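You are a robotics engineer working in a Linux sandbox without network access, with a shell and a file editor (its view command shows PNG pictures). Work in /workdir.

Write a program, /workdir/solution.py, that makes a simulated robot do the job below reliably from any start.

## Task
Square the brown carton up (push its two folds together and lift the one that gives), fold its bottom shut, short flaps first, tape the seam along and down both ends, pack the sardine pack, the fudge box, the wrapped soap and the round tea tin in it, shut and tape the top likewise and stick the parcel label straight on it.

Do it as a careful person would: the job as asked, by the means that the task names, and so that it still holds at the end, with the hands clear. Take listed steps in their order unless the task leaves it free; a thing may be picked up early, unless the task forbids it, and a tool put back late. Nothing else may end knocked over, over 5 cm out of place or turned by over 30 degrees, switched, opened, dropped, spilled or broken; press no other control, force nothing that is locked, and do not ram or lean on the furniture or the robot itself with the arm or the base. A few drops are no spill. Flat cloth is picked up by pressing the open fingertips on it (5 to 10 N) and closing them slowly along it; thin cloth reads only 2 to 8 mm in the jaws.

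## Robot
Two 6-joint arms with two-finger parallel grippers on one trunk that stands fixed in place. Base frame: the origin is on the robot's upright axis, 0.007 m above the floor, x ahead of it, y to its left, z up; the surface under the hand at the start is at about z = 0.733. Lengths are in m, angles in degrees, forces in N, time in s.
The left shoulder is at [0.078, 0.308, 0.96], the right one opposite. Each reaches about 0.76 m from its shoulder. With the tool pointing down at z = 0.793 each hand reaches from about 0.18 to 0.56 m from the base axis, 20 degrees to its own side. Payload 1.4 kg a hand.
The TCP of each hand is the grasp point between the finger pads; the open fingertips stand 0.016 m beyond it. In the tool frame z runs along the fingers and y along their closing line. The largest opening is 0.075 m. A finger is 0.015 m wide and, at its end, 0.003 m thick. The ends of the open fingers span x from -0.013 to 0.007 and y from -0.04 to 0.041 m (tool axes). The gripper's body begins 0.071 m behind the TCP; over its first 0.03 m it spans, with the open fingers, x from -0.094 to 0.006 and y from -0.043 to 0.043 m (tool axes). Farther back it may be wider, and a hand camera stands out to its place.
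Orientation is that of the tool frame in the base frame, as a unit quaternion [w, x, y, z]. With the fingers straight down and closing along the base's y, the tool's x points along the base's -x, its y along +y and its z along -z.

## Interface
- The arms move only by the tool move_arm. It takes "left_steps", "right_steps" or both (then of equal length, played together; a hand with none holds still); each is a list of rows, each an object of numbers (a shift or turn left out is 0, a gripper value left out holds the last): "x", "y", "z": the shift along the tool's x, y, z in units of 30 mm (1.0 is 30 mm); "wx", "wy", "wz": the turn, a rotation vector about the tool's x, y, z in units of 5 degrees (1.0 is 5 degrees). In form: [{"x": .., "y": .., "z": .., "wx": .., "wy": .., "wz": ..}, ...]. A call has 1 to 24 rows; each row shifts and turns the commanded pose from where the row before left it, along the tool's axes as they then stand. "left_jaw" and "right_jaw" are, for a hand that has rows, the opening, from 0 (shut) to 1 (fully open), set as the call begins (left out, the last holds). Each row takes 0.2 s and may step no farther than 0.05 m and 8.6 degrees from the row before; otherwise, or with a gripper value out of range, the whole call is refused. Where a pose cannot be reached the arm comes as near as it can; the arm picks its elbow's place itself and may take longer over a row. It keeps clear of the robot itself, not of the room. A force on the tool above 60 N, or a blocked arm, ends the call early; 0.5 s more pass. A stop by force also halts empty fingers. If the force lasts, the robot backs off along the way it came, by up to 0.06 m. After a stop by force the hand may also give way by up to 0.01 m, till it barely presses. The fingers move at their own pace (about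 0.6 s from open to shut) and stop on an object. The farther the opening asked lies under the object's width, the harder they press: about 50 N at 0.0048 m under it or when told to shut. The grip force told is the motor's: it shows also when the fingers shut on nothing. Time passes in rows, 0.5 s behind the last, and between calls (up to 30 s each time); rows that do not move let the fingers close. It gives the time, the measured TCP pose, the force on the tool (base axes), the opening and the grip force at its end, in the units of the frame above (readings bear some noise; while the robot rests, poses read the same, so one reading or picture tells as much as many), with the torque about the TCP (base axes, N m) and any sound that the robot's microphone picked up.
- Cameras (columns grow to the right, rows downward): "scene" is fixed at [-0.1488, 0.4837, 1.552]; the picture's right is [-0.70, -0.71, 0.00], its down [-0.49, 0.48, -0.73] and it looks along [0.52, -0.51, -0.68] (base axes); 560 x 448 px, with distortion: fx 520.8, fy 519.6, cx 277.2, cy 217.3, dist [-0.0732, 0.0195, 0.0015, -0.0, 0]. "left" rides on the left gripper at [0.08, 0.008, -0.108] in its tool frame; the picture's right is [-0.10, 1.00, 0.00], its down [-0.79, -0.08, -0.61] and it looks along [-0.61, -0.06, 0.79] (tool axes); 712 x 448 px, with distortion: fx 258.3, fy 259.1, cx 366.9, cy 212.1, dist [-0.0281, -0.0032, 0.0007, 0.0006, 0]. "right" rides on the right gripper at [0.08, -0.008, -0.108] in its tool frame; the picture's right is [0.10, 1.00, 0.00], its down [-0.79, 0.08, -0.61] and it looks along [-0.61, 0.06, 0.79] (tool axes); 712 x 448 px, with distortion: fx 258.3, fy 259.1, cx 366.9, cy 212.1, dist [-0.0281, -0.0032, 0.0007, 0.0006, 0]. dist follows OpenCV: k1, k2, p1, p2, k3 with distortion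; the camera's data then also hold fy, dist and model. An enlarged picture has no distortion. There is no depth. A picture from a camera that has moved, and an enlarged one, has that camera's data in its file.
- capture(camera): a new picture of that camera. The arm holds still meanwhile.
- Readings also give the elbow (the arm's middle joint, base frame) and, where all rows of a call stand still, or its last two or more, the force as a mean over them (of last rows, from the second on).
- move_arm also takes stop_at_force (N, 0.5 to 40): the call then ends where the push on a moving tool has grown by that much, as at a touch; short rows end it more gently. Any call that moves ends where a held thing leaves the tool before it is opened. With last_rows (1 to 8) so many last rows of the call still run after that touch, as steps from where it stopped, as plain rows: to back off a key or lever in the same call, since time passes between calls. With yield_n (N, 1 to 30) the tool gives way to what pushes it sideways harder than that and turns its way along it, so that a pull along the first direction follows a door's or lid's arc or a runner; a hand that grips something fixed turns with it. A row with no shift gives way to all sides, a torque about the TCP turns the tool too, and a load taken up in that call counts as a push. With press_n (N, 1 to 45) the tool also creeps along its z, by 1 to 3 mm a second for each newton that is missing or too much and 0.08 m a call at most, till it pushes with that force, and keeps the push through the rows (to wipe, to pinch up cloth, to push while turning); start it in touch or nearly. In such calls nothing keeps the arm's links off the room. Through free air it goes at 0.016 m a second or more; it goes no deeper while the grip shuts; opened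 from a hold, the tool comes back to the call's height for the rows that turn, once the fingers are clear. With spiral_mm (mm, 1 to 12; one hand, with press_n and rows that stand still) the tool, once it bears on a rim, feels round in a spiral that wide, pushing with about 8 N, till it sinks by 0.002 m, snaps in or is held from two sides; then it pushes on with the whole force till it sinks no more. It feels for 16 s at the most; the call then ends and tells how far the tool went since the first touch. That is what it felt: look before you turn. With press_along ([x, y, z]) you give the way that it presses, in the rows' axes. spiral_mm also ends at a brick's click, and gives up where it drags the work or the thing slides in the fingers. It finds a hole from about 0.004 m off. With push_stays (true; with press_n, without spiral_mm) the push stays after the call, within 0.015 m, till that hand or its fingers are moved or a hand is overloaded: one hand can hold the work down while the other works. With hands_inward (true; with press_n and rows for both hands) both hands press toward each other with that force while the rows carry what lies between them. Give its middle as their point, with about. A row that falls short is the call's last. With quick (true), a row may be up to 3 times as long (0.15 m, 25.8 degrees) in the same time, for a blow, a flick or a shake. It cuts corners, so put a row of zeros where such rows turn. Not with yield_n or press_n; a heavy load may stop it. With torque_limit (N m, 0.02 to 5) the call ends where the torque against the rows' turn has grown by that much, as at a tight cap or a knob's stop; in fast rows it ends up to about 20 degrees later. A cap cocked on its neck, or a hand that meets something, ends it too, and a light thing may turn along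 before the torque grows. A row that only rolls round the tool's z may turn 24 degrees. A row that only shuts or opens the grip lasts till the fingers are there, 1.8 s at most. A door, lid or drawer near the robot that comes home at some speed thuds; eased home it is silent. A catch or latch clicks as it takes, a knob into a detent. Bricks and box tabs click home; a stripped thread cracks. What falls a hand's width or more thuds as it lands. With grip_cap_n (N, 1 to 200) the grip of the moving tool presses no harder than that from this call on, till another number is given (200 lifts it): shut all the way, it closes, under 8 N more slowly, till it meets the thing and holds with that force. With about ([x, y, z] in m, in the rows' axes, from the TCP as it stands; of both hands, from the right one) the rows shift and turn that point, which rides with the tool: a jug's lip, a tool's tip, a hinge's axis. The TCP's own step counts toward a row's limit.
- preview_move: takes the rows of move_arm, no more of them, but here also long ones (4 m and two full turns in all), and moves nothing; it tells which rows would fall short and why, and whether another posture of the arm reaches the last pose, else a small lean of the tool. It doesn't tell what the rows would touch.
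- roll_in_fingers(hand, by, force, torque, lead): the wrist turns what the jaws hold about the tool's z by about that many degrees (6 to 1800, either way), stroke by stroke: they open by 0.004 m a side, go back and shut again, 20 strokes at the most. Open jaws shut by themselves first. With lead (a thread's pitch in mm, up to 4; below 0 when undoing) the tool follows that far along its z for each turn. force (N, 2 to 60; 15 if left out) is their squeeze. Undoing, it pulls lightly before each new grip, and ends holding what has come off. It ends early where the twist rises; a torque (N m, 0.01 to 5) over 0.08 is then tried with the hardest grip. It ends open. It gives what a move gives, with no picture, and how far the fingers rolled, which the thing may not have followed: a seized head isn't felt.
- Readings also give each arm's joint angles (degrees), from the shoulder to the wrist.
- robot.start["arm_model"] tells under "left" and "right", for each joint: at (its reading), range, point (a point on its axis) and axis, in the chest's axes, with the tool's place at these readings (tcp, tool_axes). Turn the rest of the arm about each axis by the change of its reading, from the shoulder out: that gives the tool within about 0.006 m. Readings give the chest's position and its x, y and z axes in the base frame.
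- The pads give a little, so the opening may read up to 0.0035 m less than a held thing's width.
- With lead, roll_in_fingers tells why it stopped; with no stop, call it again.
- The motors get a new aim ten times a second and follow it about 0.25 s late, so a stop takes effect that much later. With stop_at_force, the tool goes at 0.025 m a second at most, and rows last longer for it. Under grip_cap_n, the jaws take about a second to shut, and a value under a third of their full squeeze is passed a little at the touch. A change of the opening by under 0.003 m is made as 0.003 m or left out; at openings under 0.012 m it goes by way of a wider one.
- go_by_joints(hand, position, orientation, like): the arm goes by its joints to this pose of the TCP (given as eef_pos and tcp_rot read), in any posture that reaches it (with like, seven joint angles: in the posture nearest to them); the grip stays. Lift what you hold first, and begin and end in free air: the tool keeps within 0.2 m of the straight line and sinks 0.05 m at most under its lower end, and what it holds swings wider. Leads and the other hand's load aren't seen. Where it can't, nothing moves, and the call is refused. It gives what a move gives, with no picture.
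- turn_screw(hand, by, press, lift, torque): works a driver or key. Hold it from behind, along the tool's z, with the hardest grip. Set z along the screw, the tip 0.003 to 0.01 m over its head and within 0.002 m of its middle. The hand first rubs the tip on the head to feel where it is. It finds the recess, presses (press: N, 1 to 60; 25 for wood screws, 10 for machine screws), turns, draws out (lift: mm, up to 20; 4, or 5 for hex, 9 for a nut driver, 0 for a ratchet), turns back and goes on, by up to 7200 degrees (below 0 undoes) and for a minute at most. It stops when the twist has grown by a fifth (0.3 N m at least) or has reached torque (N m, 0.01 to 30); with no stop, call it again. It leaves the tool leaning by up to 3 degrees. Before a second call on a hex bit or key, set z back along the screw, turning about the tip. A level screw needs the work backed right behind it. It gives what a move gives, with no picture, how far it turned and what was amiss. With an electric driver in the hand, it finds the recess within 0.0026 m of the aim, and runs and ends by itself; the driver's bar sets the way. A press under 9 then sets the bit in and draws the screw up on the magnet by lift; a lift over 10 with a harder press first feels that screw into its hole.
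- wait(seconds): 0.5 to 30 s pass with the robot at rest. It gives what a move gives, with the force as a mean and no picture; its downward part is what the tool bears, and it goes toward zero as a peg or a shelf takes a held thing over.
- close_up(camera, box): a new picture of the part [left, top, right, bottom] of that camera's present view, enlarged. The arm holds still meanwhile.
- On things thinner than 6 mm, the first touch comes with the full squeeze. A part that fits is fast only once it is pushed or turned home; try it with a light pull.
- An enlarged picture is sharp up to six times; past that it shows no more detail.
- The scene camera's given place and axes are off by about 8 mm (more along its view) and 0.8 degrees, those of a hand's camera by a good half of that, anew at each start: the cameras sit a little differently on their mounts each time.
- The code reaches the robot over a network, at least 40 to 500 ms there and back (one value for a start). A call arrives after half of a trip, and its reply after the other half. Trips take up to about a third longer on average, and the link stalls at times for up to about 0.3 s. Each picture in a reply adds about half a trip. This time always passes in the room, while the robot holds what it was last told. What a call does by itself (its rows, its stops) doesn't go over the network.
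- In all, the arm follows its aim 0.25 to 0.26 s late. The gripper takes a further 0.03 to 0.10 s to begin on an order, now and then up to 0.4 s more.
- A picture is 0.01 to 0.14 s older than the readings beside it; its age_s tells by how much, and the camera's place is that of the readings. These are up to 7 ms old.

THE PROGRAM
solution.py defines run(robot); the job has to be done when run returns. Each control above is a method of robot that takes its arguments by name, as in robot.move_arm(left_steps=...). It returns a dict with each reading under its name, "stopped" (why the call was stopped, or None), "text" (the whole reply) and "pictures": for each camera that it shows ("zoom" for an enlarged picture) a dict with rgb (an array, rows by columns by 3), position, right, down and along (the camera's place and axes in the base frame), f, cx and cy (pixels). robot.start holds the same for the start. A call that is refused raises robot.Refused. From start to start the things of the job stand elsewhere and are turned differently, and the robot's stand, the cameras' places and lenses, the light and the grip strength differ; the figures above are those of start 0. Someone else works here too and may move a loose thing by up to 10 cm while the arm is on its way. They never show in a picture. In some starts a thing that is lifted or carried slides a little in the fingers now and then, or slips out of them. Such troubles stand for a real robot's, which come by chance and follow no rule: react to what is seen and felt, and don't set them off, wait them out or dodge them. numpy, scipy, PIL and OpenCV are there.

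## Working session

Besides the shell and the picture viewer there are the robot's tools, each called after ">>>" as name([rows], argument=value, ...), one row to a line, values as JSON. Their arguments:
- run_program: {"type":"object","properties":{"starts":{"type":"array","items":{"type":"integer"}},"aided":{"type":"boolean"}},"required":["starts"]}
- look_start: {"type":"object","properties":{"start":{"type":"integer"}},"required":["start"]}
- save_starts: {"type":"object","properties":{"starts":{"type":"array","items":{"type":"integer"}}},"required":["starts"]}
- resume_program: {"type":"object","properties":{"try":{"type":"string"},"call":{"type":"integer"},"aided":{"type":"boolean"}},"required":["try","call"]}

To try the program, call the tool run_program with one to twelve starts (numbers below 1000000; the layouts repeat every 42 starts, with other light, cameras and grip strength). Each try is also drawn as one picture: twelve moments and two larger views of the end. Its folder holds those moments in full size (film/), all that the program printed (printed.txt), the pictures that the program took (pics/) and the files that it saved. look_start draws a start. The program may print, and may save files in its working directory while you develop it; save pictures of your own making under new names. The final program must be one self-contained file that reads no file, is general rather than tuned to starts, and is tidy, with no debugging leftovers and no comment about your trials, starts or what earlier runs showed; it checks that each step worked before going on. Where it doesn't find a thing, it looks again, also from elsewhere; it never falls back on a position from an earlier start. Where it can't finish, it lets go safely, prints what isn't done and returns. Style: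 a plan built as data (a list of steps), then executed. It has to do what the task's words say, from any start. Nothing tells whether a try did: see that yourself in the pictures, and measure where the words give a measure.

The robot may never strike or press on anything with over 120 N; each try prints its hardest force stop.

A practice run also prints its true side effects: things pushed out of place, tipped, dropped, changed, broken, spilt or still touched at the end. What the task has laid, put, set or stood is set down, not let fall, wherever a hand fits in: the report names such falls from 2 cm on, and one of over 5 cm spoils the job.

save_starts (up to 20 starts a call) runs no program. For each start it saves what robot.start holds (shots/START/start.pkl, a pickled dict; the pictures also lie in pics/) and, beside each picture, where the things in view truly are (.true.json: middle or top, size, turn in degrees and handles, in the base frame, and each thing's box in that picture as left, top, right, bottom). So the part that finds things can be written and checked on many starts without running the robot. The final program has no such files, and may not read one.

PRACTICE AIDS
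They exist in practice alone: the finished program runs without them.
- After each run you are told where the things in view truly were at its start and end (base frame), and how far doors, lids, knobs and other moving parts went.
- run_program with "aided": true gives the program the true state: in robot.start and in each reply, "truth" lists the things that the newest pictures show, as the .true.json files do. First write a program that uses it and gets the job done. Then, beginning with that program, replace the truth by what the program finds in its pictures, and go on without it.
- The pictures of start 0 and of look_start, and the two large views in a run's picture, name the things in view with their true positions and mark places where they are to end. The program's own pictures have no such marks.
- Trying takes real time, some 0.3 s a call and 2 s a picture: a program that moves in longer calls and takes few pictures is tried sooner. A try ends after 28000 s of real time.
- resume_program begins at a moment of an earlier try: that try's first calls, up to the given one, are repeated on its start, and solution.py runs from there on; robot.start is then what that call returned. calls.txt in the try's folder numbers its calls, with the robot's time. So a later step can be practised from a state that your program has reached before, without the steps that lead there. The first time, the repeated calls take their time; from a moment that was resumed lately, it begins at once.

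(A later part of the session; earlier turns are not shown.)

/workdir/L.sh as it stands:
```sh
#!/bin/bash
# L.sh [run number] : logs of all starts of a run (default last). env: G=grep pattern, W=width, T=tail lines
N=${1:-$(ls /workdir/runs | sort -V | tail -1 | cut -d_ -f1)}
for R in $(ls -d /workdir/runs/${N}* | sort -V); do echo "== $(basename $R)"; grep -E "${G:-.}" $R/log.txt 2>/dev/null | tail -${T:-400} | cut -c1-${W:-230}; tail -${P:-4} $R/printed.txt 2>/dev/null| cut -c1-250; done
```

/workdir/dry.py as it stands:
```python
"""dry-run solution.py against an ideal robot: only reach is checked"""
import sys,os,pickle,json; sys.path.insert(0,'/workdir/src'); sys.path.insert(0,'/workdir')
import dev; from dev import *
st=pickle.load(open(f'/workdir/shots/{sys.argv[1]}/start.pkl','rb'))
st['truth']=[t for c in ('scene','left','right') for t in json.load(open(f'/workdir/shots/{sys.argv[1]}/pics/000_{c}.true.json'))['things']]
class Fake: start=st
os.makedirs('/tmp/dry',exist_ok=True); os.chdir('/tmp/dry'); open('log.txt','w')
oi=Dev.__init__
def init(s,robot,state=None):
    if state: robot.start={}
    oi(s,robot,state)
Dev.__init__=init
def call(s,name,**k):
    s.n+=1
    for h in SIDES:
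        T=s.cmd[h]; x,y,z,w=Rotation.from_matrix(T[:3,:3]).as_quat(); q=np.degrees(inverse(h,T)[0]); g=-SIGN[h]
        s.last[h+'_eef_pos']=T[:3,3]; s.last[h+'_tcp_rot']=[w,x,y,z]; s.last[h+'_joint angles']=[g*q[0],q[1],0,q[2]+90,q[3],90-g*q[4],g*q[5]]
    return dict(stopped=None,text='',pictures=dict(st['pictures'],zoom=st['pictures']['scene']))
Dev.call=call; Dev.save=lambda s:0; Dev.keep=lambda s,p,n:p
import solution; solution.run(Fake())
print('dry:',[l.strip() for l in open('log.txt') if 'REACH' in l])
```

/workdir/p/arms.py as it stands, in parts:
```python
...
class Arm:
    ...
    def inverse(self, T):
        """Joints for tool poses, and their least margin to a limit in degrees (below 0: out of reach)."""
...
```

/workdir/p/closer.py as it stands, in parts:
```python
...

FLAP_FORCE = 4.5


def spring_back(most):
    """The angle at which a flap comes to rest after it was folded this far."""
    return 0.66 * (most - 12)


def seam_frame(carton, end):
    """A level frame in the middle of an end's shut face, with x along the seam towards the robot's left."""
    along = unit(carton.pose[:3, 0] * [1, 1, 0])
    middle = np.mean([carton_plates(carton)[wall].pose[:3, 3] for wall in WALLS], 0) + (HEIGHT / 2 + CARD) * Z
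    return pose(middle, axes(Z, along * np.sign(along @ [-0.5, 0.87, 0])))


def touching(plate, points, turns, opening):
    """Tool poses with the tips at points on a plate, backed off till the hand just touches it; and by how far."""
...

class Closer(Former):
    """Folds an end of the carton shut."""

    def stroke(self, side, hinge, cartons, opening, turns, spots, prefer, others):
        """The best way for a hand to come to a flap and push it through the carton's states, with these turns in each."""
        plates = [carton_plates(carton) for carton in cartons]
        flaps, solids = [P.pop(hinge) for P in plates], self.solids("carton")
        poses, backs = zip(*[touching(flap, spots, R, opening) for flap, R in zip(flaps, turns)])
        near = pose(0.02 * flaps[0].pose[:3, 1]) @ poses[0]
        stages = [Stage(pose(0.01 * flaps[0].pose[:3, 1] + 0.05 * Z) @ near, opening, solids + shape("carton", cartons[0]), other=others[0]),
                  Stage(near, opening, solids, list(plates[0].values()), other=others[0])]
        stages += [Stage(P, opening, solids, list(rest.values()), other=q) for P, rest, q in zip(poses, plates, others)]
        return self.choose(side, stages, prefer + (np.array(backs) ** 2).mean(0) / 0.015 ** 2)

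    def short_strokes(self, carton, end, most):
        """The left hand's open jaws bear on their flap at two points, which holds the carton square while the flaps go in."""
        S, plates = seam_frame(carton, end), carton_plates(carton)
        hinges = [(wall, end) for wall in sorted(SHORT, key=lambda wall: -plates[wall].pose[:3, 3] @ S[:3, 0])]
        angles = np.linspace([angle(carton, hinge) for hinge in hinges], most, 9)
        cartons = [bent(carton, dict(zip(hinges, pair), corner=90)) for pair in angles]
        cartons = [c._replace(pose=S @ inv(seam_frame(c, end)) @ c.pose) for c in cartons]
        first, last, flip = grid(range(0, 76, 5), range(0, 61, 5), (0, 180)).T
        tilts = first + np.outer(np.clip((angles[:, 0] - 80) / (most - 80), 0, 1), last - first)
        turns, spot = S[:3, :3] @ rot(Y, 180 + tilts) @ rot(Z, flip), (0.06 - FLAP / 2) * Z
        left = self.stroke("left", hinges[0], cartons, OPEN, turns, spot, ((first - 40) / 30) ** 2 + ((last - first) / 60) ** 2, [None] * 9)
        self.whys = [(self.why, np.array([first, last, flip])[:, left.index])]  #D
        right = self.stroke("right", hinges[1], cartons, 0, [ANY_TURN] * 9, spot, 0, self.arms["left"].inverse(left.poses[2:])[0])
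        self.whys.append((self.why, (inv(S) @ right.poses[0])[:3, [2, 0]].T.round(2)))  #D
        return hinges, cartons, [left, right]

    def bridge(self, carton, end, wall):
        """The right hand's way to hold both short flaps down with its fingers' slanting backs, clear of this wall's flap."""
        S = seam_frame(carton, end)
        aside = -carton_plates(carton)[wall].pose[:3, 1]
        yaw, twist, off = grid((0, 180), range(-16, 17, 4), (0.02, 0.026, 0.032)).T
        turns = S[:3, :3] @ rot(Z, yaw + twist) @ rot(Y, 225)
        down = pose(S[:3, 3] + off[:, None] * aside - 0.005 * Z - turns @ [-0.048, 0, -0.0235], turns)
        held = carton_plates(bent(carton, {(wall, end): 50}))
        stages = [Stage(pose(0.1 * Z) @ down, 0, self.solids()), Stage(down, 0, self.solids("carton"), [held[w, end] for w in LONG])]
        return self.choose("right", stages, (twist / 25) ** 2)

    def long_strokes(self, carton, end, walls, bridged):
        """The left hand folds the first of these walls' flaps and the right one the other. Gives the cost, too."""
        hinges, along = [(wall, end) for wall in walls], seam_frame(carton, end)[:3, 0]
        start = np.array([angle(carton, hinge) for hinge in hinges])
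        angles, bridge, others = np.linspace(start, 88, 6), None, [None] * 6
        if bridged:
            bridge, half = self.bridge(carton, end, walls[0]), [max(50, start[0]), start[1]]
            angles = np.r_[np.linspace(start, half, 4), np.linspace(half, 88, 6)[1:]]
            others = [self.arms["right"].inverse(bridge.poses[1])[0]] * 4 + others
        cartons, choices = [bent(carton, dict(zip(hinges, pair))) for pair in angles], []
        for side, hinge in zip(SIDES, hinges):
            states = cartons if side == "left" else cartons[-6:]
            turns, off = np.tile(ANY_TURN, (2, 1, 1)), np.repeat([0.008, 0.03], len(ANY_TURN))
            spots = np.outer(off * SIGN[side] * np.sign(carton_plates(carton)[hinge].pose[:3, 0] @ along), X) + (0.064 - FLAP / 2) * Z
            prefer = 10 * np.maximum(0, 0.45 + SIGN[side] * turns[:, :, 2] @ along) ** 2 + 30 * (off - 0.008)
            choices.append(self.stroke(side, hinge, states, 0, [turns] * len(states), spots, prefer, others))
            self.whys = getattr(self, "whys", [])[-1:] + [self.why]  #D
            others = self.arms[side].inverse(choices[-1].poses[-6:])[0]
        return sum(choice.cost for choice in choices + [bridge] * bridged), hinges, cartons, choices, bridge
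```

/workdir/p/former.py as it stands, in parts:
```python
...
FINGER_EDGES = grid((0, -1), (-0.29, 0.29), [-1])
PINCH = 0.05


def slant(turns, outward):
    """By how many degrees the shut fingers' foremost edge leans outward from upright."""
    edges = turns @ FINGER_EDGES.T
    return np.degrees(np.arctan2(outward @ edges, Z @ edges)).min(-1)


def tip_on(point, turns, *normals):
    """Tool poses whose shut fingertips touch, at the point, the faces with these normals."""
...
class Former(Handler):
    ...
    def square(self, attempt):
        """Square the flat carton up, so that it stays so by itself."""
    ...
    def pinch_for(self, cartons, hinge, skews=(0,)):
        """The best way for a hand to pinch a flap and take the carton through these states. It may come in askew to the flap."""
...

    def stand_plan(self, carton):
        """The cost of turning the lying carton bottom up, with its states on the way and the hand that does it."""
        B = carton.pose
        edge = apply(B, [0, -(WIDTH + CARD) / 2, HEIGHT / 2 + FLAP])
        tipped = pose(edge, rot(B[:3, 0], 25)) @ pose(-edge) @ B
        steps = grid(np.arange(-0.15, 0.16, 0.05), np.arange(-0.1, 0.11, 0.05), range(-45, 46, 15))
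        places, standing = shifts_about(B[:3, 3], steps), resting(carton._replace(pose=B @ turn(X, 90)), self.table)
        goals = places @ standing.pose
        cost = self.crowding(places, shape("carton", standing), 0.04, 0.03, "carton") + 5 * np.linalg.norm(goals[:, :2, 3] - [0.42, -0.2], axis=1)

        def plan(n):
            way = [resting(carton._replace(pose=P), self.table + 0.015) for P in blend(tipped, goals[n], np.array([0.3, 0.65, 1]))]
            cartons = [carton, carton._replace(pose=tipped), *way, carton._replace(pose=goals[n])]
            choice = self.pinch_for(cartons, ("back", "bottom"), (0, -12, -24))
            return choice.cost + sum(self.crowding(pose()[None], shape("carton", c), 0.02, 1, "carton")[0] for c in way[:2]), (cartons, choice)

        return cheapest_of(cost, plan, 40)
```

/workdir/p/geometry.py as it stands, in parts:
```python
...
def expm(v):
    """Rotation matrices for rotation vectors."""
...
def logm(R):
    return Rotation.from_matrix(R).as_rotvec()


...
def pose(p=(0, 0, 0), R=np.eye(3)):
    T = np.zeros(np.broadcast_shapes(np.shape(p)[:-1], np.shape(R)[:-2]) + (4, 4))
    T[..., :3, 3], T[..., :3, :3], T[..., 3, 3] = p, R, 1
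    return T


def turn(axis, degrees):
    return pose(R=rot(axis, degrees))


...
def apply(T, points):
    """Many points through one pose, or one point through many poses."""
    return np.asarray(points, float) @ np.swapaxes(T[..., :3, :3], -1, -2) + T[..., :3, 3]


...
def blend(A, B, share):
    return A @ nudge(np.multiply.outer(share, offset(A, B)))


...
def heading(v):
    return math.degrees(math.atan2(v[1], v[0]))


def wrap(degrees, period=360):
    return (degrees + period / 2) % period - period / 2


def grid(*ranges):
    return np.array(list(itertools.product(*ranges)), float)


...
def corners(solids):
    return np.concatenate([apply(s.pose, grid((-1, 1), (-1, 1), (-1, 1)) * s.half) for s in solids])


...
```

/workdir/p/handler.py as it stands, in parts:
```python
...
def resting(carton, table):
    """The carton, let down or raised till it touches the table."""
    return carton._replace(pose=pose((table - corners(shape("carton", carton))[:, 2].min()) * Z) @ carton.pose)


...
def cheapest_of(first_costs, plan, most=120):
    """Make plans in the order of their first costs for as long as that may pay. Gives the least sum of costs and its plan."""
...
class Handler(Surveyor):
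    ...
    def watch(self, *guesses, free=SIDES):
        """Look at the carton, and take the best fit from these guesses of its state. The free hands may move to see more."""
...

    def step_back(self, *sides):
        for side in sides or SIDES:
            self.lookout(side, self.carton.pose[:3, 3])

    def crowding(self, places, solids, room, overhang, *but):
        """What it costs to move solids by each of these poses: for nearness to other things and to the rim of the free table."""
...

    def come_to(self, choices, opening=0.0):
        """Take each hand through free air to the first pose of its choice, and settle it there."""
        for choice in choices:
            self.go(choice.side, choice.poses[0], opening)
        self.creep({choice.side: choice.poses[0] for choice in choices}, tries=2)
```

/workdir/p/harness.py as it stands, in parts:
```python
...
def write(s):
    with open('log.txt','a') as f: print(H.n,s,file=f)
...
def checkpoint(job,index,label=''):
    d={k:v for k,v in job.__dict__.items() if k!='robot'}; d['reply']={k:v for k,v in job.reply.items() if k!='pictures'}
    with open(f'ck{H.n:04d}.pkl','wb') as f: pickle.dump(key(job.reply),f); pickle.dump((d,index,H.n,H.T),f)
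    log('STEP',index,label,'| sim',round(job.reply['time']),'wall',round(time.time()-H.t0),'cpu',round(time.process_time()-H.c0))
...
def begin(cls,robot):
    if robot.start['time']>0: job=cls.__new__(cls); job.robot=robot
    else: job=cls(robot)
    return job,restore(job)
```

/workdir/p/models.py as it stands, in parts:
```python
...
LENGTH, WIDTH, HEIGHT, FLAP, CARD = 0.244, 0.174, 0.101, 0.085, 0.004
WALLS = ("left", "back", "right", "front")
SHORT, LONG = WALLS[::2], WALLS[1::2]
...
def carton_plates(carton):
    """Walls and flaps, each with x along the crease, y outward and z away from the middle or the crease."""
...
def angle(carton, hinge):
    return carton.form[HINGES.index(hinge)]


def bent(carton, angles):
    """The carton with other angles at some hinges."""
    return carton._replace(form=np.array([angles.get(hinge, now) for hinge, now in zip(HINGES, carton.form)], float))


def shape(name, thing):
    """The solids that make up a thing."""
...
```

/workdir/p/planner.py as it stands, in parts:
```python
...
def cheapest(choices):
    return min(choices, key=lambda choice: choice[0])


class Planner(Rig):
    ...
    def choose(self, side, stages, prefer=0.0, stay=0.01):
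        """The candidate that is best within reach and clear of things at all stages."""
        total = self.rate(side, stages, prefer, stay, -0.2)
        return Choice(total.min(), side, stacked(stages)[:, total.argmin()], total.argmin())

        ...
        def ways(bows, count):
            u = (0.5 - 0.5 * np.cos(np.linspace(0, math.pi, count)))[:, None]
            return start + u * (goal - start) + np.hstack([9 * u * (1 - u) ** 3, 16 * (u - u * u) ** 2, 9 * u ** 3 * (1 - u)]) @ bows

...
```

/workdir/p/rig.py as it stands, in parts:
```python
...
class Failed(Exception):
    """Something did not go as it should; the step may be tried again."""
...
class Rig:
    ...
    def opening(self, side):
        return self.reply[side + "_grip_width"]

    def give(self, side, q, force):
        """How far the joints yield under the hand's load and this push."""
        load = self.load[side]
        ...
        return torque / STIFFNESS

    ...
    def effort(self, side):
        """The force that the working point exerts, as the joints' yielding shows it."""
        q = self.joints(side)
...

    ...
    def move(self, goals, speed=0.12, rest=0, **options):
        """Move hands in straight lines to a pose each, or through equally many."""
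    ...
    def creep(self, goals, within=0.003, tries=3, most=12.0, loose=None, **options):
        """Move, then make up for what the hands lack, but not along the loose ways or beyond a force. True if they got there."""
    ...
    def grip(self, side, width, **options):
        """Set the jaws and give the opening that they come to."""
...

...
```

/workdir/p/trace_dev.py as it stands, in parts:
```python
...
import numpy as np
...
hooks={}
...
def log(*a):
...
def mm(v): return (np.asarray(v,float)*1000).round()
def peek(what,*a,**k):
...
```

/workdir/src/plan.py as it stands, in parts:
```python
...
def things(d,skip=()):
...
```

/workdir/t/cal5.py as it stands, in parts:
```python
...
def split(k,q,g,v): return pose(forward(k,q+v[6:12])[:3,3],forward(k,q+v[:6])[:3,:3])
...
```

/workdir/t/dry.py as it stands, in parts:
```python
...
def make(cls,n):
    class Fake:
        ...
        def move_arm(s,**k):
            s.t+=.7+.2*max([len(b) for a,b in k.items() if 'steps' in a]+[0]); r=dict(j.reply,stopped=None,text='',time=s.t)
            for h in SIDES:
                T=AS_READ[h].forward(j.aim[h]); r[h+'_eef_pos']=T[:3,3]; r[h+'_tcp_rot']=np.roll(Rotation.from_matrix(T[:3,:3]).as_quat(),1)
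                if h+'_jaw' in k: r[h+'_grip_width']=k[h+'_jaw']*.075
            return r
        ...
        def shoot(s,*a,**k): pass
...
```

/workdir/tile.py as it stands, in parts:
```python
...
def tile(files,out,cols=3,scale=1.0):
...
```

```bash
cd /workdir && python3 - <<'E'
s=open('p/closer.py').read()
a=s.index("class Closer"); 
s=s[:a]+'''class Closer(Former):
    """Folds an end of the carton shut."""

    def stroke(self, side, hinge, cartons, opening, turns, spots, prefer, others):
        """The best way for a hand to come to a flap and push it through the carton's states, while the other arm takes these postures.

        Of the turns, one is picked for the stroke's second half, and then another to begin with."""
        plates = [carton_plates(carton) for carton in cartons]
        flaps, solids, count = [P.pop(hinge) for P in plates], self.solids("carton"), len(cartons)

        def stages_for(numbers, runs, spots):
            poses, backs = zip(*[touching(flaps[n], spots, R, opening) for n, R in zip(numbers, runs)])
            stages = [Stage(P, opening, solids, list(plates[n].values()), other=others[n]) for n, P in zip(numbers, poses)]
            return stages, (np.array(backs) ** 2).mean(0) / 0.015 ** 2

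        stages, cost = stages_for(range(count // 2 + 1, count), [turns] * count, spots)
        best = self.choose(side, stages, prefer + cost).index
        swing = logm(turns[best].T @ turns)
        near = np.flatnonzero((np.linalg.norm(swing, axis=1) < 1) & (spots == spots[best]).all(1))
        shares = np.clip(1.2 - 1.2 * np.arange(count) / (count // 2 + 1), 0, 1)
        stages, cost = stages_for(range(count), [turns[best] @ expm(share * swing[near]) for share in shares], spots[best])
        outward = flaps[0].pose[:3, 1]
        coming = [Stage(pose(0.03 * outward + 0.05 * Z) @ stages[0].poses, opening, solids + shape("carton", cartons[0]), other=others[0]),
                  stages[0]._replace(poses=pose(0.015 * outward) @ stages[0].poses)]
        return self.choose(side, coming + stages, 0.5 * (prefer[near] + prefer[best]) + cost + (swing[near] ** 2).sum(1))

    def short_strokes(self, carton, end, most):
        """The left hand's open jaws bear on their flap at two points, which holds the carton square while the flaps go in."""
        S, plates = seam_frame(carton, end), carton_plates(carton)
        hinges = [(wall, end) for wall in sorted(SHORT, key=lambda wall: -plates[wall].pose[:3, 3] @ S[:3, 0])]
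        angles = np.linspace([angle(carton, hinge) for hinge in hinges], most, 9)
        cartons = [bent(carton, dict(zip(hinges, pair), corner=90)) for pair in angles]
        cartons = [c._replace(pose=S @ inv(seam_frame(c, end)) @ c.pose) for c in cartons]
        tilt, flip = grid(range(0, 76, 3), (0, 180)).T
        turns, spot = S[:3, :3] @ rot(Y, 180 + tilt) @ rot(Z, flip), (0.06 - FLAP / 2) * Z
        left = self.stroke("left", hinges[0], cartons, OPEN, turns, np.tile(spot, (len(turns), 1)), ((tilt - 35) / 40) ** 2, [None] * 9)
        self.whys = [self.why]  #D
        right = self.stroke("right", hinges[1], cartons, 0, ANY_TURN, np.tile(spot, (len(ANY_TURN), 1)), np.zeros(len(ANY_TURN)),
                            self.arms["left"].inverse(left.poses[2:])[0])
        self.whys.append(self.why)  #D
        return hinges, cartons, [left, right]

    def bridge(self, carton, end, wall):
        """The right hand's way to hold both short flaps down with its fingers' slanting backs, clear of this wall's flap."""
        S = seam_frame(carton, end)
        aside = -carton_plates(carton)[wall].pose[:3, 1]
        yaw, twist, off = grid((0, 180), range(-16, 17, 4), (0.02, 0.026, 0.032)).T
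        turns = S[:3, :3] @ rot(Z, yaw + twist) @ rot(Y, 225)
        down = pose(S[:3, 3] + off[:, None] * aside - 0.005 * Z - turns @ BACKS, turns)
        held = carton_plates(bent(carton, {(wall, end): 50}))
        stages = [Stage(pose(0.1 * Z) @ down, 0, self.solids()), Stage(down, 0, self.solids("carton"), [held[w, end] for w in LONG])]
        return self.choose("right", stages, (twist / 25) ** 2)

    def long_strokes(self, carton, end, walls, bridged):
        """The left hand folds the first of these walls' flaps and the right one the other. Gives the cost, too."""
        hinges, along = [(wall, end) for wall in walls], seam_frame(carton, end)[:3, 0]
        carton = bent(carton, {(wall, end): 90 for wall in SHORT})
        start = np.array([angle(carton, hinge) for hinge in hinges])
        angles, bridge, others = np.linspace(start, 88, 6), None, [None] * 6
        if bridged:
            bridge, half = self.bridge(carton, end, walls[0]), [max(50, start[0]), start[1]]
            angles = np.r_[np.linspace(start, half, 4), np.linspace(half, 88, 6)[1:]]
            others = [self.arms["right"].inverse(bridge.poses[1])[0]] * 4 + others
        cartons, choices = [bent(carton, dict(zip(hinges, pair))) for pair in angles], []
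        for side, hinge in zip(SIDES, hinges):
            turns, off = np.tile(ANY_TURN, (2, 1, 1)), np.repeat([0.006, 0.025], len(ANY_TURN))
            spots = np.outer(off * SIGN[side] * np.sign(carton_plates(carton)[hinge].pose[:3, 0] @ along), X) + (0.064 - FLAP / 2) * Z
            prefer = 8 * np.maximum(0, 0.45 + SIGN[side] * turns[:, :, 2] @ along) ** 2 + (20 if bridged else 100) * (off - 0.006)
            choices.append(self.stroke(side, hinge, cartons if side == "left" else cartons[-6:], 0, turns, spots, prefer, others))
            self.whys = getattr(self, "whys", [])[-1:] + [self.why]  #D
            others = self.arms[side].inverse(choices[-1].poses[-6:])[0]
        return sum(choice.cost for choice in choices + [bridge] * bridged), hinges, cartons, choices, bridge

    def push_flaps(self, hinges, cartons, ways):
        """Take the hands along their ways, a pose for each state of the carton, and see that their flaps give."""
        self.move({side: way[0] for side, way in ways.items()}, 0.06, push=self.push)
        for n, carton in enumerate(cartons[1:], 1):
            inward = {side: -carton_plates(carton)[hinge].pose[:3, 1] for side, hinge in zip(ways, hinges)}
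            self.creep({side: way[n] for side, way in ways.items()}, 0.004, 1 + 2 * (carton is cartons[-1]), 6, speed=0.07,
                       push={side: FLAP_FORCE * inward[side] for side in ways})
            self.things["carton"] = bent(carton, {hinge: max(spring_back(angle(carton, hinge)), angle(cartons[0], hinge)) for hinge in hinges})
            if n % 2 == (len(cartons) - 1) % 2:  #D
                self.shoot("scene", corners(shape("carton", carton)))  #D
                peek("truth", ([round(angle(carton, h)) for h in hinges], [(mm(self.lag(k)), self.effort(k).round()) for k in ways]))  #D
            if sum(self.lag(side) @ inward[side] for side in ways) > 0.035:
                self.move({side: way[n::-1] for side, way in ways.items()})
                raise Failed("a flap does not give")

    def fold_short(self, attempt, end):
        """Fold the short flaps in, and on beyond shut, so that they spring back as little as may be."""
        carton = self.watch()
        most, enough = (153 + 3 * min(attempt, 2), 85) if end == "bottom" else (122, 55)
        if min(angle(carton, (wall, end)) for wall in SHORT) < enough:
            hinges, cartons, choices = self.short_strokes(carton, end, most)
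            log("   short", self.whys)  #D
            self.come_to(choices, (OPEN, 0))
            self.move({c.side: c.poses[1] for c in choices})
            self.push_flaps(hinges, cartons, {c.side: c.poses[2:] for c in choices})
            back = [n for n, c in enumerate(cartons, 2) if angle(c, hinges[0]) > 90][::-1]
            self.move({c.side: [*c.poses[back], pose(0.13 * Z) @ c.poses[back[-1]]] for c in choices})
            self.step_back()
            if min(angle(self.watch(), (wall, end)) for wall in SHORT) < enough - 2 * attempt:
                raise Failed("the short flaps sprang back too far")

    def fold_long(self, attempt, end):
        """Fold the long flaps over the short ones, which are held down meanwhile if they stand up."""
        carton = self.watch()
        if min(angle(carton, (wall, end)) for wall in LONG) < 44:
            bridged = bool(end == "top" and max(angle(carton, (wall, end)) for wall in LONG) < 40)
            _, hinges, cartons, (left, right), bridge = cheapest(self.long_strokes(carton, end, walls, bridged) for walls in (LONG, LONG[::-1]))
            log("   long", hinges, left.cost, right.cost, bridge and bridge.cost)  #D
            self.come_to([left, bridge or right])
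            self.move({c.side: c.poses[1] for c in (left, right)[:2 - bridged]})
            if bridged:
                self.creep({"right": bridge.poses[1]}, speed=0.07, push={"right": -5 * Z})
                self.push_flaps(hinges, cartons[:4], {"left": left.poses[2:6]})
                self.move({"right": bridge.poses[0]})
                self.things["carton"] = cartons[3]
                self.come_to([right])
                self.move({"right": right.poses[1]})
            self.push_flaps(hinges, cartons[-6:], {c.side: c.poses[-6:] for c in (left, right)})
            self.move({c.side: pose(0.07 * Z + 0.025 * carton_plates(carton)[wall].pose[:3, 1]) @ c.poses[-1] for c, (wall, _) in zip((left, right), hinges)})
            self.things["carton"] = bent(self.carton, {hinge: 52 for hinge in hinges})
            self.step_back()
            if min(angle(self.watch(), (wall, end)) for wall in LONG) < 44:
                raise Failed("the long flaps sprang back too far")
'''
s=s.replace("FLAP_FORCE = 4.5\n","FLAP_FORCE = 4.5\n\n# The middle of the fingers' slanting backs, in the tool frame.\nBACKS = np.array([-0.048, 0, -0.0235])\n")
s=s.replace("def seam_frame(carton, end):\n    \"\"\"A level frame in the middle of an end's shut face","def seam_frame(carton):\n    \"\"\"A level frame in the middle of the upper end's shut face").replace("seam_frame(carton, end)","seam_frame(carton)").replace("seam_frame(c, end)","seam_frame(c)")
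s=s.replace("min(angle(self.watch(), (wall, end)) for wall in SHORT)","flap_angles(self.watch(), SHORT, end).min()").replace("min(angle(self.watch(), (wall, end)) for wall in LONG)","flap_angles(self.watch(), LONG, end).min()")
import re
s=re.sub(r"(min|max)\(angle\(carton, \(wall, end\)\) for wall in (\w+)\)",r"flap_angles(carton, \2, end).\1()",s)
open('p/closer.py','w').write(s)
s=open('p/taper.py').read().replace("seam_frame(carton, end)","seam_frame(carton)")
open('p/taper.py','w').write(s)
s=open('p/models.py').read().replace('''def bent(''','''def flap_angles(carton, walls, end):
    return np.array([angle(carton, (wall, end)) for wall in walls])


def bent(''')
open('p/models.py','w').write(s)
s=open('p/handler.py').read().replace('''def come_to(self, choices, opening=0.0):''','''def come_to(self, choices, openings=(0.0, 0.0)):''').replace('''        for choice in choices:
            self.go(choice.side, choice.poses[0], opening)''','''        for choice, opening in zip(choices, openings):
            self.go(choice.side, choice.poses[0], opening)''')
open('p/handler.py','w').write(s)
s=open('p/former.py').read()
a=s.index("    def stand_plan")
s=s[:a]+'''    def work_spots(self, carton, yaws=range(108, 131, 4)):
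        """Poses for the standing carton, and what each costs for lack of room and for being out of the hands' best reach."""
        steps = grid(np.arange(-0.08, 0.09, 0.02), np.arange(-0.08, 0.09, 0.02), yaws)
        turns = wrap(steps[:, 2] - heading(carton.pose[:3, 0]), 180)
        places = pose(np.c_[WORK_SPOT[:2] + steps[:, :2], 0 * turns], rot(Z, turns)) @ pose(-carton.pose[:3, 3] * [1, 1, 0])
        goals = places @ carton.pose
        return goals, self.crowding(places, shape("carton", carton), 0.045, 0.03, "carton") + off_spot(goals)

    def carry_by_flap(self, cartons, choice, firm=1):
        """Pinch a flap, take the carton through its states, and let go. The jaws shut fully only in the state numbered firm."""
        side, poses = choice.side, choice.poses
        self.come_to([choice], [PINCH])
        self.check_still(cartons[0])
        self.creep({side: poses[1]}, 0.004, 2, 5)
        if firm:
            self.grip(side, 0.022)
            self.move({side: poses[1 + firm]}, 0.08)
        if not 0.0012 < self.grip(side, 0) < 0.0065:
            raise Failed("the jaws missed the flap")
        for carton, goal in zip(cartons[firm + 1:], poses[firm + 2:]):
            self.things["carton"] = carton
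            self.move({side: goal}, GENTLY if carton is cartons[-1] else 0.1)
            self.shoot("scene")  #D
            peek("truth", (mm(carton.pose[:3, 3] - self.table * Z), mm(self.opening(side))))  #D
        self.grip(side, PINCH)
        self.move({side: poses[-1]})
        self.step_back(side)

    def stand_up(self, attempt):
        """Lift the lying carton by its upper bottom flap, and stand it on its top flaps."""
        carton = self.watch()
        B = carton.pose
        edge = apply(B, [0, -(WIDTH + CARD) / 2, HEIGHT / 2 + FLAP])
        tipped = pose(edge, rot(B[:3, 0], 25)) @ pose(-edge) @ B
        goals, cost = self.work_spots(resting(carton._replace(pose=B @ turn(X, 90)), self.table), range(28, 170, 15))

        def plan(n):
            way = [resting(carton._replace(pose=P), self.table + 0.015) for P in blend(tipped, goals[n], np.array([0.3, 0.65, 1]))]
            cartons = [carton, carton._replace(pose=tipped), *way, carton._replace(pose=goals[n])]
            choice = self.pinch_for(cartons, ("back", "bottom"), (0, -12, -24))
            return choice.cost + sum(self.crowding(pose()[None], shape("carton", c), 0.02, 1, "carton")[0] for c in way[:2]), (cartons, choice)

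        cost, (cartons, choice) = cheapest_of(cost + np.random.default_rng(attempt).uniform(0, 1, len(cost)), plan, 25)
        log("   stand", cost, choice.cost, choice.side, mm(cartons[-1].pose[:2, 3]), heading(cartons[-1].pose[:3, 0]))  #D
        self.carry_by_flap(cartons, choice)
        self.watch()

    def set_handy(self, attempt):
        """Move the standing carton by a flap to where the hands can best work on it."""
        carton = self.watch()
        goals, cost = self.work_spots(carton)
        if self.crowding(pose()[None], shape("carton", carton), 0.045, 0.03, "carton")[0] + off_spot(carton.pose) > cost.min() + 0.8 + 0.5 * attempt:
            goal, end = goals[cost.argmin()], "top" if carton.pose[2, 2] > 0 else "bottom"
            cartons = [carton._replace(pose=P) for P in (carton.pose, *pose(0.012 * Z) @ blend(carton.pose, goal, np.array([0, 1])), goal)]
            self.carry_by_flap(cartons, cheapest(self.pinch_for(cartons, (wall, end)) for wall in WALLS), 0)
            if gap(self.watch().pose, goal)[0] > 0.025:
                raise Failed("the carton is not where it was put")
'''
s=s.replace("PINCH = 0.05\n","""PINCH = 0.05

# Where both arms reach all round the standing carton: x, y and the seam's heading.
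WORK_SPOT = np.array([0.41, -0.195, 118])


def off_spot(poses):
    yaw = np.degrees(np.arctan2(poses[..., 1, 0], poses[..., 0, 0]))
    return (((poses[..., :2, 3] - WORK_SPOT[:2]) / 0.045) ** 2).sum(-1) + np.minimum((wrap(yaw - WORK_SPOT[2], 180) / 9) ** 2, 4)
""")
open('p/former.py','w').write(s)
s=open('p/handler.py').read().replace('''    def step_back(''','''    def check_still(self, carton):
        """With the hands about to touch it: see that the carton is where it was."""
        far, turned = gap(self.watch(carton).pose, carton.pose)
        if far > 0.012 or turned > 5:
            raise Failed("the carton was moved")

    def step_back(''')
open('p/handler.py','w').write(s)
E
cd t && cat > d1.py <<'E'
from dry import *
from taper import *
import trace_dev
trace_dev.hooks['log']=lambda s: print(s) if any(k in s for k in sys.argv[2].split(',')) else None
for n in eval(sys.argv[1]):
    print('==',n); j=make(Taper,n); t=time.time()
    try:
        j.square(0); j.stand_up(0); j.set_handy(0); j.fold_short(0,'bottom'); j.fold_long(0,'bottom')
    except Failed as e: print('FAILED',e)
    print('%.1f s cpu, sim %d'%(time.time()-t,j.reply['time']))
E
python3 d1.py "(0,1,7,9,11,16)" stand,short,long,route 2>&1 | cut -c1-220
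```

```text
== 0
   stand 2.57 1.4 left [390 -215] 118
FAILED the jaws missed the flap
1.1 s cpu, sim 80
== 1
   stand 3.43 1.11 left [390 -255] 118
FAILED the jaws missed the flap
1.4 s cpu, sim 82
== 7
   stand 14.2 3.61 left [470 -275] 118
FAILED the jaws missed the flap
2.2 s cpu, sim 79
== 9
   stand 1.69 1.42 left [410 -195] 118
FAILED the jaws missed the flap
1.2 s cpu, sim 85
== 11
   stand 1.91 1.01 left [430 -175] 118
FAILED the jaws missed the flap
0.8 s cpu, sim 83
== 16
   stand 1.17 0.823 left [410 -195] 118
FAILED the jaws missed the flap
0.9 s cpu, sim 80
```

```bash
cd /workdir && python3 - <<'E'
s=open('t/dry.py').read()
s=s.replace("r[h+'_grip_width']=k[h+'_jaw']*.075","r[h+'_grip_width']=max(k[h+'_jaw']*.075,getattr(j,'fake_width',.003))")
open('t/dry.py','w').write(s)
E
cat > solution.py <<'E'
import os; os.environ['OPENBLAS_NUM_THREADS']='1'
import sys; sys.path.insert(0,'/workdir/p')
from taper import *
import harness
PLAN=[('calibrate',),('square',),('stand_up',),('set_handy',),('fold_short','bottom'),('fold_long','bottom')]
def run(robot):
    j,i=harness.begin(Taper,robot)
    try:
        for k,(name,*a) in enumerate(PLAN):
            if k>=i: getattr(j,name)(0,*a); harness.checkpoint(j,k+1,name)
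            if k==0: log('friction',[np.degrees(f) for f in j.friction.values()])
    except Failed as e: log('FAILED',e)
E
cd t; python3 d1.py "(9,16)" stand,short,long,route 2>&1 | cut -c1-220
```

```text
== 9
   stand 1.69 1.42 left [410 -195] 118
   short ((left 3.97 margin 5 lack [0 0 0 0 0 0 0 0 0 0 0.8] q [-50 16 -16 57 -6 10]) (right 2.3 margin 17 lack [0 0 0 0.5 0.3 0.3 0.1 0.6 0.4 0 0.5] q [-21 15 -8 65 49 -101]))
FAILED the left arm cannot go that way
1.8 s cpu, sim 127
== 16
   stand 1.17 0.823 left [410 -195] 118
   short ((left 3.81 margin 6 lack [0 0 0 0 0 0 0 0 0 0 0.8] q [-50 16 -14 56 -6 10]) (right 2.35 margin 17 lack [0 0 0 0.5 0.3 0.3 0.1 0.6 0.4 0 0.5] q [-21 15 -7 64 49 -101]))
FAILED the left arm cannot go that way
1.3 s cpu, sim 123
```

>>> run_program(starts=[9,11], aided=true)

```text
start 9: the program ran to its end; ended at 157 s after 92 calls; force stops 0; side effects: none; picture: runs/052_start9/film.png
truly, at the start (base frame, m): brown carton middle [0.442, -0.023, 0.742], turned -98.0 degrees; sardine pack middle [0.343, 0.222, 0.754], turned -174.0 degrees; brown carton inside top [0.398, -0.016, 0.829], turned -98.0 degrees; fudge box middle [0.32, 0.341, 0.76], turned 26.0 degrees; wrapped soap middle [0.438, 0.256, 0.755], turned -89.0 degrees; round tea tin middle [0.519, 0.308, 0.76], turned -158.0 degrees; parcel label middle [0.58, 0.167, 0.815], turned -56.0 degrees; brown carton front bottom flap middle [0.349, -0.01, 0.742], turned to 0.0 degrees (shut 90.0, open 0.0); brown carton left bottom flap middle [0.358, 0.025, 0.749], turned to 0.0 degrees (shut 90.0, open 0.0); brown carton back bottom flap middle [0.325, -0.178, 0.752], turned to 0.0 degrees (shut 90.0, open 0.0); brown carton right bottom flap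 middle [0.324, -0.213, 0.745], turned to -0.0 degrees (shut 90.0, open 0.0); brown carton left wall middle [0.447, 0.012, 0.749], turned to 2.0 degrees (shut 90.0, open 0.0); brown carton back wall middle [0.418, -0.191, 0.752], turned to 178.0 degrees (shut 90.0, open 0.0); brown carton right wall middle [0.413, -0.226, 0.745], turned to 2.0 degrees (shut 90.0, open 0.0); label feeder middle [0.601, 0.181, 0.778], turned -56.0 degrees; brown carton front top flap middle [0.535, -0.036, 0.742], turned to 0.0 degrees (shut 90.0, open 0.0)
truly, at the end (base frame, m): brown carton middle [0.398, -0.143, 0.742], turned -93.0 degrees; sardine pack middle [0.343, 0.222, 0.754], turned -174.0 degrees; brown carton inside top [0.354, -0.14, 0.829], turned -93.0 degrees; fudge box middle [0.32, 0.341, 0.76], turned 26.0 degrees; wrapped soap middle [0.438, 0.256, 0.755], turned -89.0 degrees; round tea tin middle [0.519, 0.308, 0.76], turned -158.0 degrees; parcel label middle [0.58, 0.167, 0.815], turned -56.0 degrees; brown carton back bottom flap middle [0.296, -0.292, 0.817], turned to 0.0 degrees (shut 90.0, open 0.0); brown carton back wall middle [0.39, -0.297, 0.817], turned to 155.2 degrees (shut 90.0, open 0.0); brown carton right wall middle [0.387, -0.341, 0.778], turned to 24.8 degrees (shut 90.0, open 0.0); brown carton back top flap middle [0.484, -0.302, 0.817], turned to 0.0 degrees (shut 90.0, open 0.0); brown carton right top flap middle [0.477, -0.345, 0.778], turned to -0.0 degrees (shut 90.0, open 0.0); brown carton front bottom flap middle [0.304, -0.138, 0.742], turned to 0.2 degrees (shut 90.0, open 0.0); brown carton left bottom flap middle [0.311, -0.094, 0.781], turned to 0.0 degrees (shut 90.0, open 0.0); brown carton left wall middle [0.4, -0.099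, 0.781], turned to 24.8 degrees (shut 90.0, open 0.0); brown carton left top flap middle [0.49, -0.104, 0.781], turned to 0.0 degrees (shut 90.0, open 0.0)
truly, parts that move: brown carton front bottom flap turns from 90 (shut) to 0 (open) degrees: 0 at the start, 0 to 0.3 on the way, 0.2 at the end; brown carton left bottom flap turns from 90 (shut) to 0 (open) degrees: 0 at the start, 0 to 0 on the way, 0 at the end; brown carton back bottom flap turns from 90 (shut) to 0 (open) degrees: 0 at the start, 0 to 0 on the way, 0 at the end; brown carton right bottom flap turns from 90 (shut) to 0 (open) degrees: -0 at the start, -0 to -0 on the way, -0 at the end; brown carton left wall turns from 90 (shut) to 0 (open) degrees: 2 at the start, 2 to 91.4 on the way, 24.8 at the end; brown carton back wall turns from 90 (shut) to 0 (open) degrees: 178 at the start, 88.6 to 178 on the way, 155.2 at the end; brown carton right wall turns from 90 (shut) to 0 (open) degrees: 2 at the start, 2 to 91.4 on the way, 24.8 at the end; brown carton front top flap turns from 90 (shut) to 0 (open) degrees: 0 at the start, 0 to 0 on the way, 0 at the end

start 11: the program ran to its end; ended at 153 s after 89 calls; force stops 0; side effects: none; picture: runs/052_start11/film.png
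truly, at the start (base frame, m): sardine pack middle [0.382, 0.255, 0.746], turned -39.0 degrees; brown carton inside top [0.455, -0.103, 0.82], turned -84.0 degrees; fudge box middle [0.406, 0.13, 0.75], turned -41.0 degrees; wrapped soap middle [0.509, 0.232, 0.745], turned 94.0 degrees; round tea tin middle [0.312, 0.078, 0.751], turned 33.0 degrees; parcel label middle [0.598, 0.173, 0.807], turned -84.0 degrees; brown carton left bottom flap middle [0.406, -0.072, 0.741], turned to 0.0 degrees (shut 90.0, open 0.0); brown carton front bottom flap middle [0.406, -0.108, 0.734], turned to 0.0 degrees (shut 90.0, open 0.0); brown carton left wall middle [0.496, -0.063, 0.741], turned to 2.0 degrees (shut 90.0, open 0.0); brown carton back bottom flap middle [0.423, -0.277, 0.744], turned to 0.0 degrees (shut 90.0, open 0.0); brown carton right bottom flap middle [0.43, -0.311, 0.737], turned to -0.0 degrees (shut 90.0, open 0.0); brown carton back wall middle [0.516, -0.267, 0.744], turned to 178.0 degrees (shut 90.0, open 0.0); brown carton left top flap middle [0.585, -0.054, 0.741], turned to 0.0 degrees (shut 90.0, open 0.0); brown carton front top flap middle [0.592, -0.089, 0.734], turned to 0.0 degrees (shut 90.0, open 0.0); brown carton right wall middle [0.519, -0.303, 0.737], turned to 2.0 degrees (shut 90.0, open 0.0); label feeder middle [0.624, 0.175, 0.769], turned -84.0 degrees
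truly, at the end (base frame, m): sardine pack middle [0.382, 0.255, 0.746], turned -39.0 degrees; brown carton inside top [0.454, -0.079, 0.82], turned -92.0 degrees; fudge box middle [0.406, 0.13, 0.75], turned -41.0 degrees; wrapped soap middle [0.509, 0.232, 0.745], turned 94.0 degrees; round tea tin middle [0.312, 0.078, 0.751], turned 33.0 degrees; parcel label middle [0.598, 0.173, 0.807], turned -84.0 degrees; brown carton back bottom flap middle [0.399, -0.222, 0.825], turned to 0.2 degrees (shut 90.0, open 0.0); brown carton right bottom flap middle [0.401, -0.27, 0.778], turned to 0.0 degrees (shut 90.0, open 0.0); brown carton back wall middle [0.493, -0.226, 0.825], turned to 149.0 degrees (shut 90.0, open 0.0); brown carton right wall middle [0.491, -0.274, 0.778], turned to 31.0 degrees (shut 90.0, open 0.0); brown carton left bottom flap middle [0.411, -0.029, 0.781], turned to 0.0 degrees (shut 90.0, open 0.0); brown carton left wall middle [0.501, -0.032, 0.781], turned to 31.0 degrees (shut 90.0, open 0.0); brown carton right top flap middle [0.58, -0.278, 0.778], turned to 0.0 degrees (shut 90.0, open 0.0); brown carton back top flap middle [0.586, -0.23, 0.825], turned to 0.2 degrees (shut 90.0, open 0.0); brown carton left top flap middle [0.59, -0.036, 0.781], turned to 0.0 degrees (shut 90.0, open 0.0); blue tape gun middle [0.563, -0.55, 0.761], turned 16.0 degrees
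truly, parts that move: brown carton left bottom flap turns from 90 (shut) to 0 (open) degrees: 0 at the start, 0 to 0 on the way, 0 at the end; brown carton front bottom flap turns from 90 (shut) to 0 (open) degrees: 0 at the start, 0 to 0 on the way, 0 at the end; brown carton left wall turns from 90 (shut) to 0 (open) degrees: 2 at the start, 2 to 99 on the way, 31 at the end; brown carton back bottom flap turns from 90 (shut) to 0 (open) degrees: 0 at the start, 0 to 0.2 on the way, 0.2 at the end; brown carton right bottom flap turns from 90 (shut) to 0 (open) degrees: -0 at the start, -0 to -0 on the way, 0 at the end; brown carton back wall turns from 90 (shut) to 0 (open) degrees: 178 at the start, 81 to 178 on the way, 149 at the end; brown carton left top flap turns from 90 (shut) to 0 (open) degrees: 0 at the start, 0 to 0 on the way, 0 at the end; brown carton front top flap turns from 90 (shut) to 0 (open) degrees: 0 at the start, 0 to 0.1 on the way, 0.1 at the end
```

```bash
cd /workdir && G='^([4-9][0-9]|[1-9][0-9][0-9]) ' W=200 ./L.sh | sed 's/ top \[-*0 -*0 -*0 -*0\]//; s/ bot \[-*0 -*0 -*0 -*0\]//; s/ pitch 0//' | grep -vE 'seen (feed|tape|sard|fudge|wrap|tea)|trim'
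```

```text
== 052_start9
46 STEP 1 calibrate | sim 78 wall 82 cpu 20
46 friction ([0.473 0.891 1.05 1.24 1.46 1.21] [0.501 0.887 1.01 1.16 1.23 1.16])
49   seen carton 0.82/0.82 496 [441 -24 89] yaw 82 roll 90 c 2 top [-1 -1 8 -0] bot [-1 -0 4 -1] ERR [-0 -1 1] -0.1 [-0 -1 -1 8 -0 -1 -0 4 -1]
49    folds (((left 1.06 margin 30 lack [0 0.3 0.3 0.3 0.3 0.3 0.3 0.3 0.3 0] q [-10 33 29 2 -31 -45]) [35 40 -90 18]) ((right 0.05 margin 21 lack [0 0 0 0 0 0 0 0 0 0] q [-23 39 13 47 39 -13]) [-5 40
55    table felt (([3 -4 3] [0 -0 -2]) ([1 3 3] [-0 0 -2]))
59     (2 3 -6 (([124 18 2] [-1 -2 1]) ([-290 5 5] [0 2 1]))) TRUE [442 -24 88] yaw 82 roll 90 c 2
60     (2 8.8 -9 (([122 18 3] [-1 -7 1]) ([-289 2 6] [1 8 1]))) TRUE [443 -24 88] yaw 82 roll 90 c 2
61     (2 22 -17 (([118 17 5] [-3 -18 2]) ([-285 5 8] [2 20 1]))) TRUE [443 -24 87] yaw 82 roll 90 c 3
63     (3 22 -15 (([119 18 4] [-3 -19 1]) ([-281 5 40] [2 20 -0]))) TRUE [443 -24 88] yaw 82 roll 90 c 14
64     (4 15 -10 (([121 19 2] [-2 -13 -2]) ([-272 4 74] [2 13 -1]))) TRUE [443 -24 88] yaw 82 roll 90 c 26
66     (5 10 -7 (([123 19 2] [-1 -8 -2]) ([-249 4 112] [1 8 -1]))) TRUE [442 -24 88] yaw 82 roll 90 c 41
67     (6 7 -4 (([125 19 1] [-1 -6 -2]) ([-203 3 151] [1 5 -1]))) TRUE [443 -24 88] yaw 82 roll 90 c 62
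68     (7 6 -5 (([126 19 0] [-1 -5 -2]) ([-159 3 168] [0 3 -2]))) TRUE [442 -24 88] yaw 82 roll 90 c 78
69     (8 5.13 -5 (([126 19 0] [-0 -4 -2]) ([-120 4 173] [-0 1 -1]))) TRUE [442 -24 88] yaw 82 roll 90 c 91
69    slide [-40 -120 0] 0.803
71    top (left 0.28 margin 17 lack [0 0 0 0 0 0] q [-46 43 -34 56 -10 -90])
75     (90 [11 -20 34] [0 -0 -1]) TRUE [398 -143 87] yaw 87 roll 90 c 25
81     (142 [9 -6 17] [-0 1 2]) TRUE [398 -143 87] yaw 87 roll 90 c 25
86     (91 [9 -14 26] [-0 1 1]) TRUE [398 -143 87] yaw 87 roll 90 c 25
92   seen carton 0.80/0.80 414 [397 -145 90] yaw 87 roll 90 pitch 1 c 26 top [1 0 6 0] bot [0 -0 4 5] ERR [-1 -2 3] -0 [1 1 0 6 0 0 -0 4 5]
92 FAILED the carton sank back
== 052_start11
44 STEP 1 calibrate | sim 77 wall 81 cpu 21
44 friction ([0.298 1.14 0.884 1.12 1.4 1.12] [0.486 0.82 0.851 1.02 1.45 1.1])
47   seen carton 0.86/0.86 506 [501 -100 89] yaw 95 roll 90 c 2 top [-1 -0 6 0] bot [-1 1 4 0] ERR [2 -2 0] -0.2 [-0 -1 -0 6 0 -1 1 4 0]
47    folds (((left 0.64 margin 43 lack [0 0.3 0.3 0.3 0.3 0.3 0.3 0.3 0.3 0] q [-21 42 11 8 -21 -57]) [25 35 -90 0]) ((right 1.65 margin 31 lack [0 0.2 0 0 0 0 0 0 0 0] q [-27 45 4 21 28 38]) [-65 35
52    table felt (([4 -4 4] [0 -0 -3]) ([4 0 0] [1 0 -4]))
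56     (2 3 -3 (([123 -4 2] [0 -3 -0]) ([-298 16 11] [-1 3 1]))) TRUE [500 -98 89] yaw 95 roll 90 c 2
57     (2 8.8 -9 (([120 -4 5] [0 -8 0]) ([-295 18 10] [-1 8 1]))) TRUE [500 -98 89] yaw 95 roll 90 c 2
58     (2 22 -18 (([115 -5 7] [0 -20 1]) ([-290 19 10] [-2 20 1]))) TRUE [500 -98 89] yaw 95 roll 90 c 2
60     (3 22 -17 (([117 -4 6] [1 -20 1]) ([-286 21 41] [-1 21 -1]))) TRUE [499 -98 88] yaw 95 roll 90 c 12
61     (4 15 -13 (([119 -3 3] [0 -14 -2]) ([-274 18 84] [-1 13 -3]))) TRUE [500 -98 88] yaw 95 roll 90 c 28
63     (5 10 -11 (([121 -3 2] [0 -9 -3]) ([-249 17 122] [-1 8 -3]))) TRUE [500 -99 88] yaw 95 roll 90 c 44
64     (6 7 -14 (([123 -3 1] [0 -6 -3]) ([-196 17 161] [-1 3 -3]))) TRUE [499 -99 88] yaw 95 roll 90 c 67
65     (7 6 -14 (([124 -2 1] [0 -6 -3]) ([-154 19 174] [-1 1 -2]))) TRUE [498 -99 88] yaw 95 roll 90 c 81
66     (8 5.13 -11 (([124 -2 1] [0 -5 -3]) ([-119 21 177] [-1 1 -2]))) TRUE [496 -100 89] yaw 94 roll 90 c 93
66    slide [0 -80 0] 0.481
68    top (left 0.57 margin 20 lack [0 0 0 0 0 0] q [-45 47 -30 30 1 -94])
72     (90 [25 -23 63] [-0 1 0]) TRUE [499 -84 88] yaw 88 roll 90 c 32
78     (142 [10 -8 19] [0 -0 0]) TRUE [499 -80 88] yaw 88 roll 90 c 31
83     (91 [15 -16 45] [-0 1 1]) TRUE [499 -80 88] yaw 88 roll 90 c 31
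89   seen carton 0.55/0.55 473 [501 -102 81] yaw 87 roll 90 pitch -2 c 37 top [-1 6 5 118] bot [-0 -1 5 8] ERR [2 -22 -7] -0.6 [6 -1 6 5 118 -0 -1 5 8]
89 FAILED the carton sank back
```

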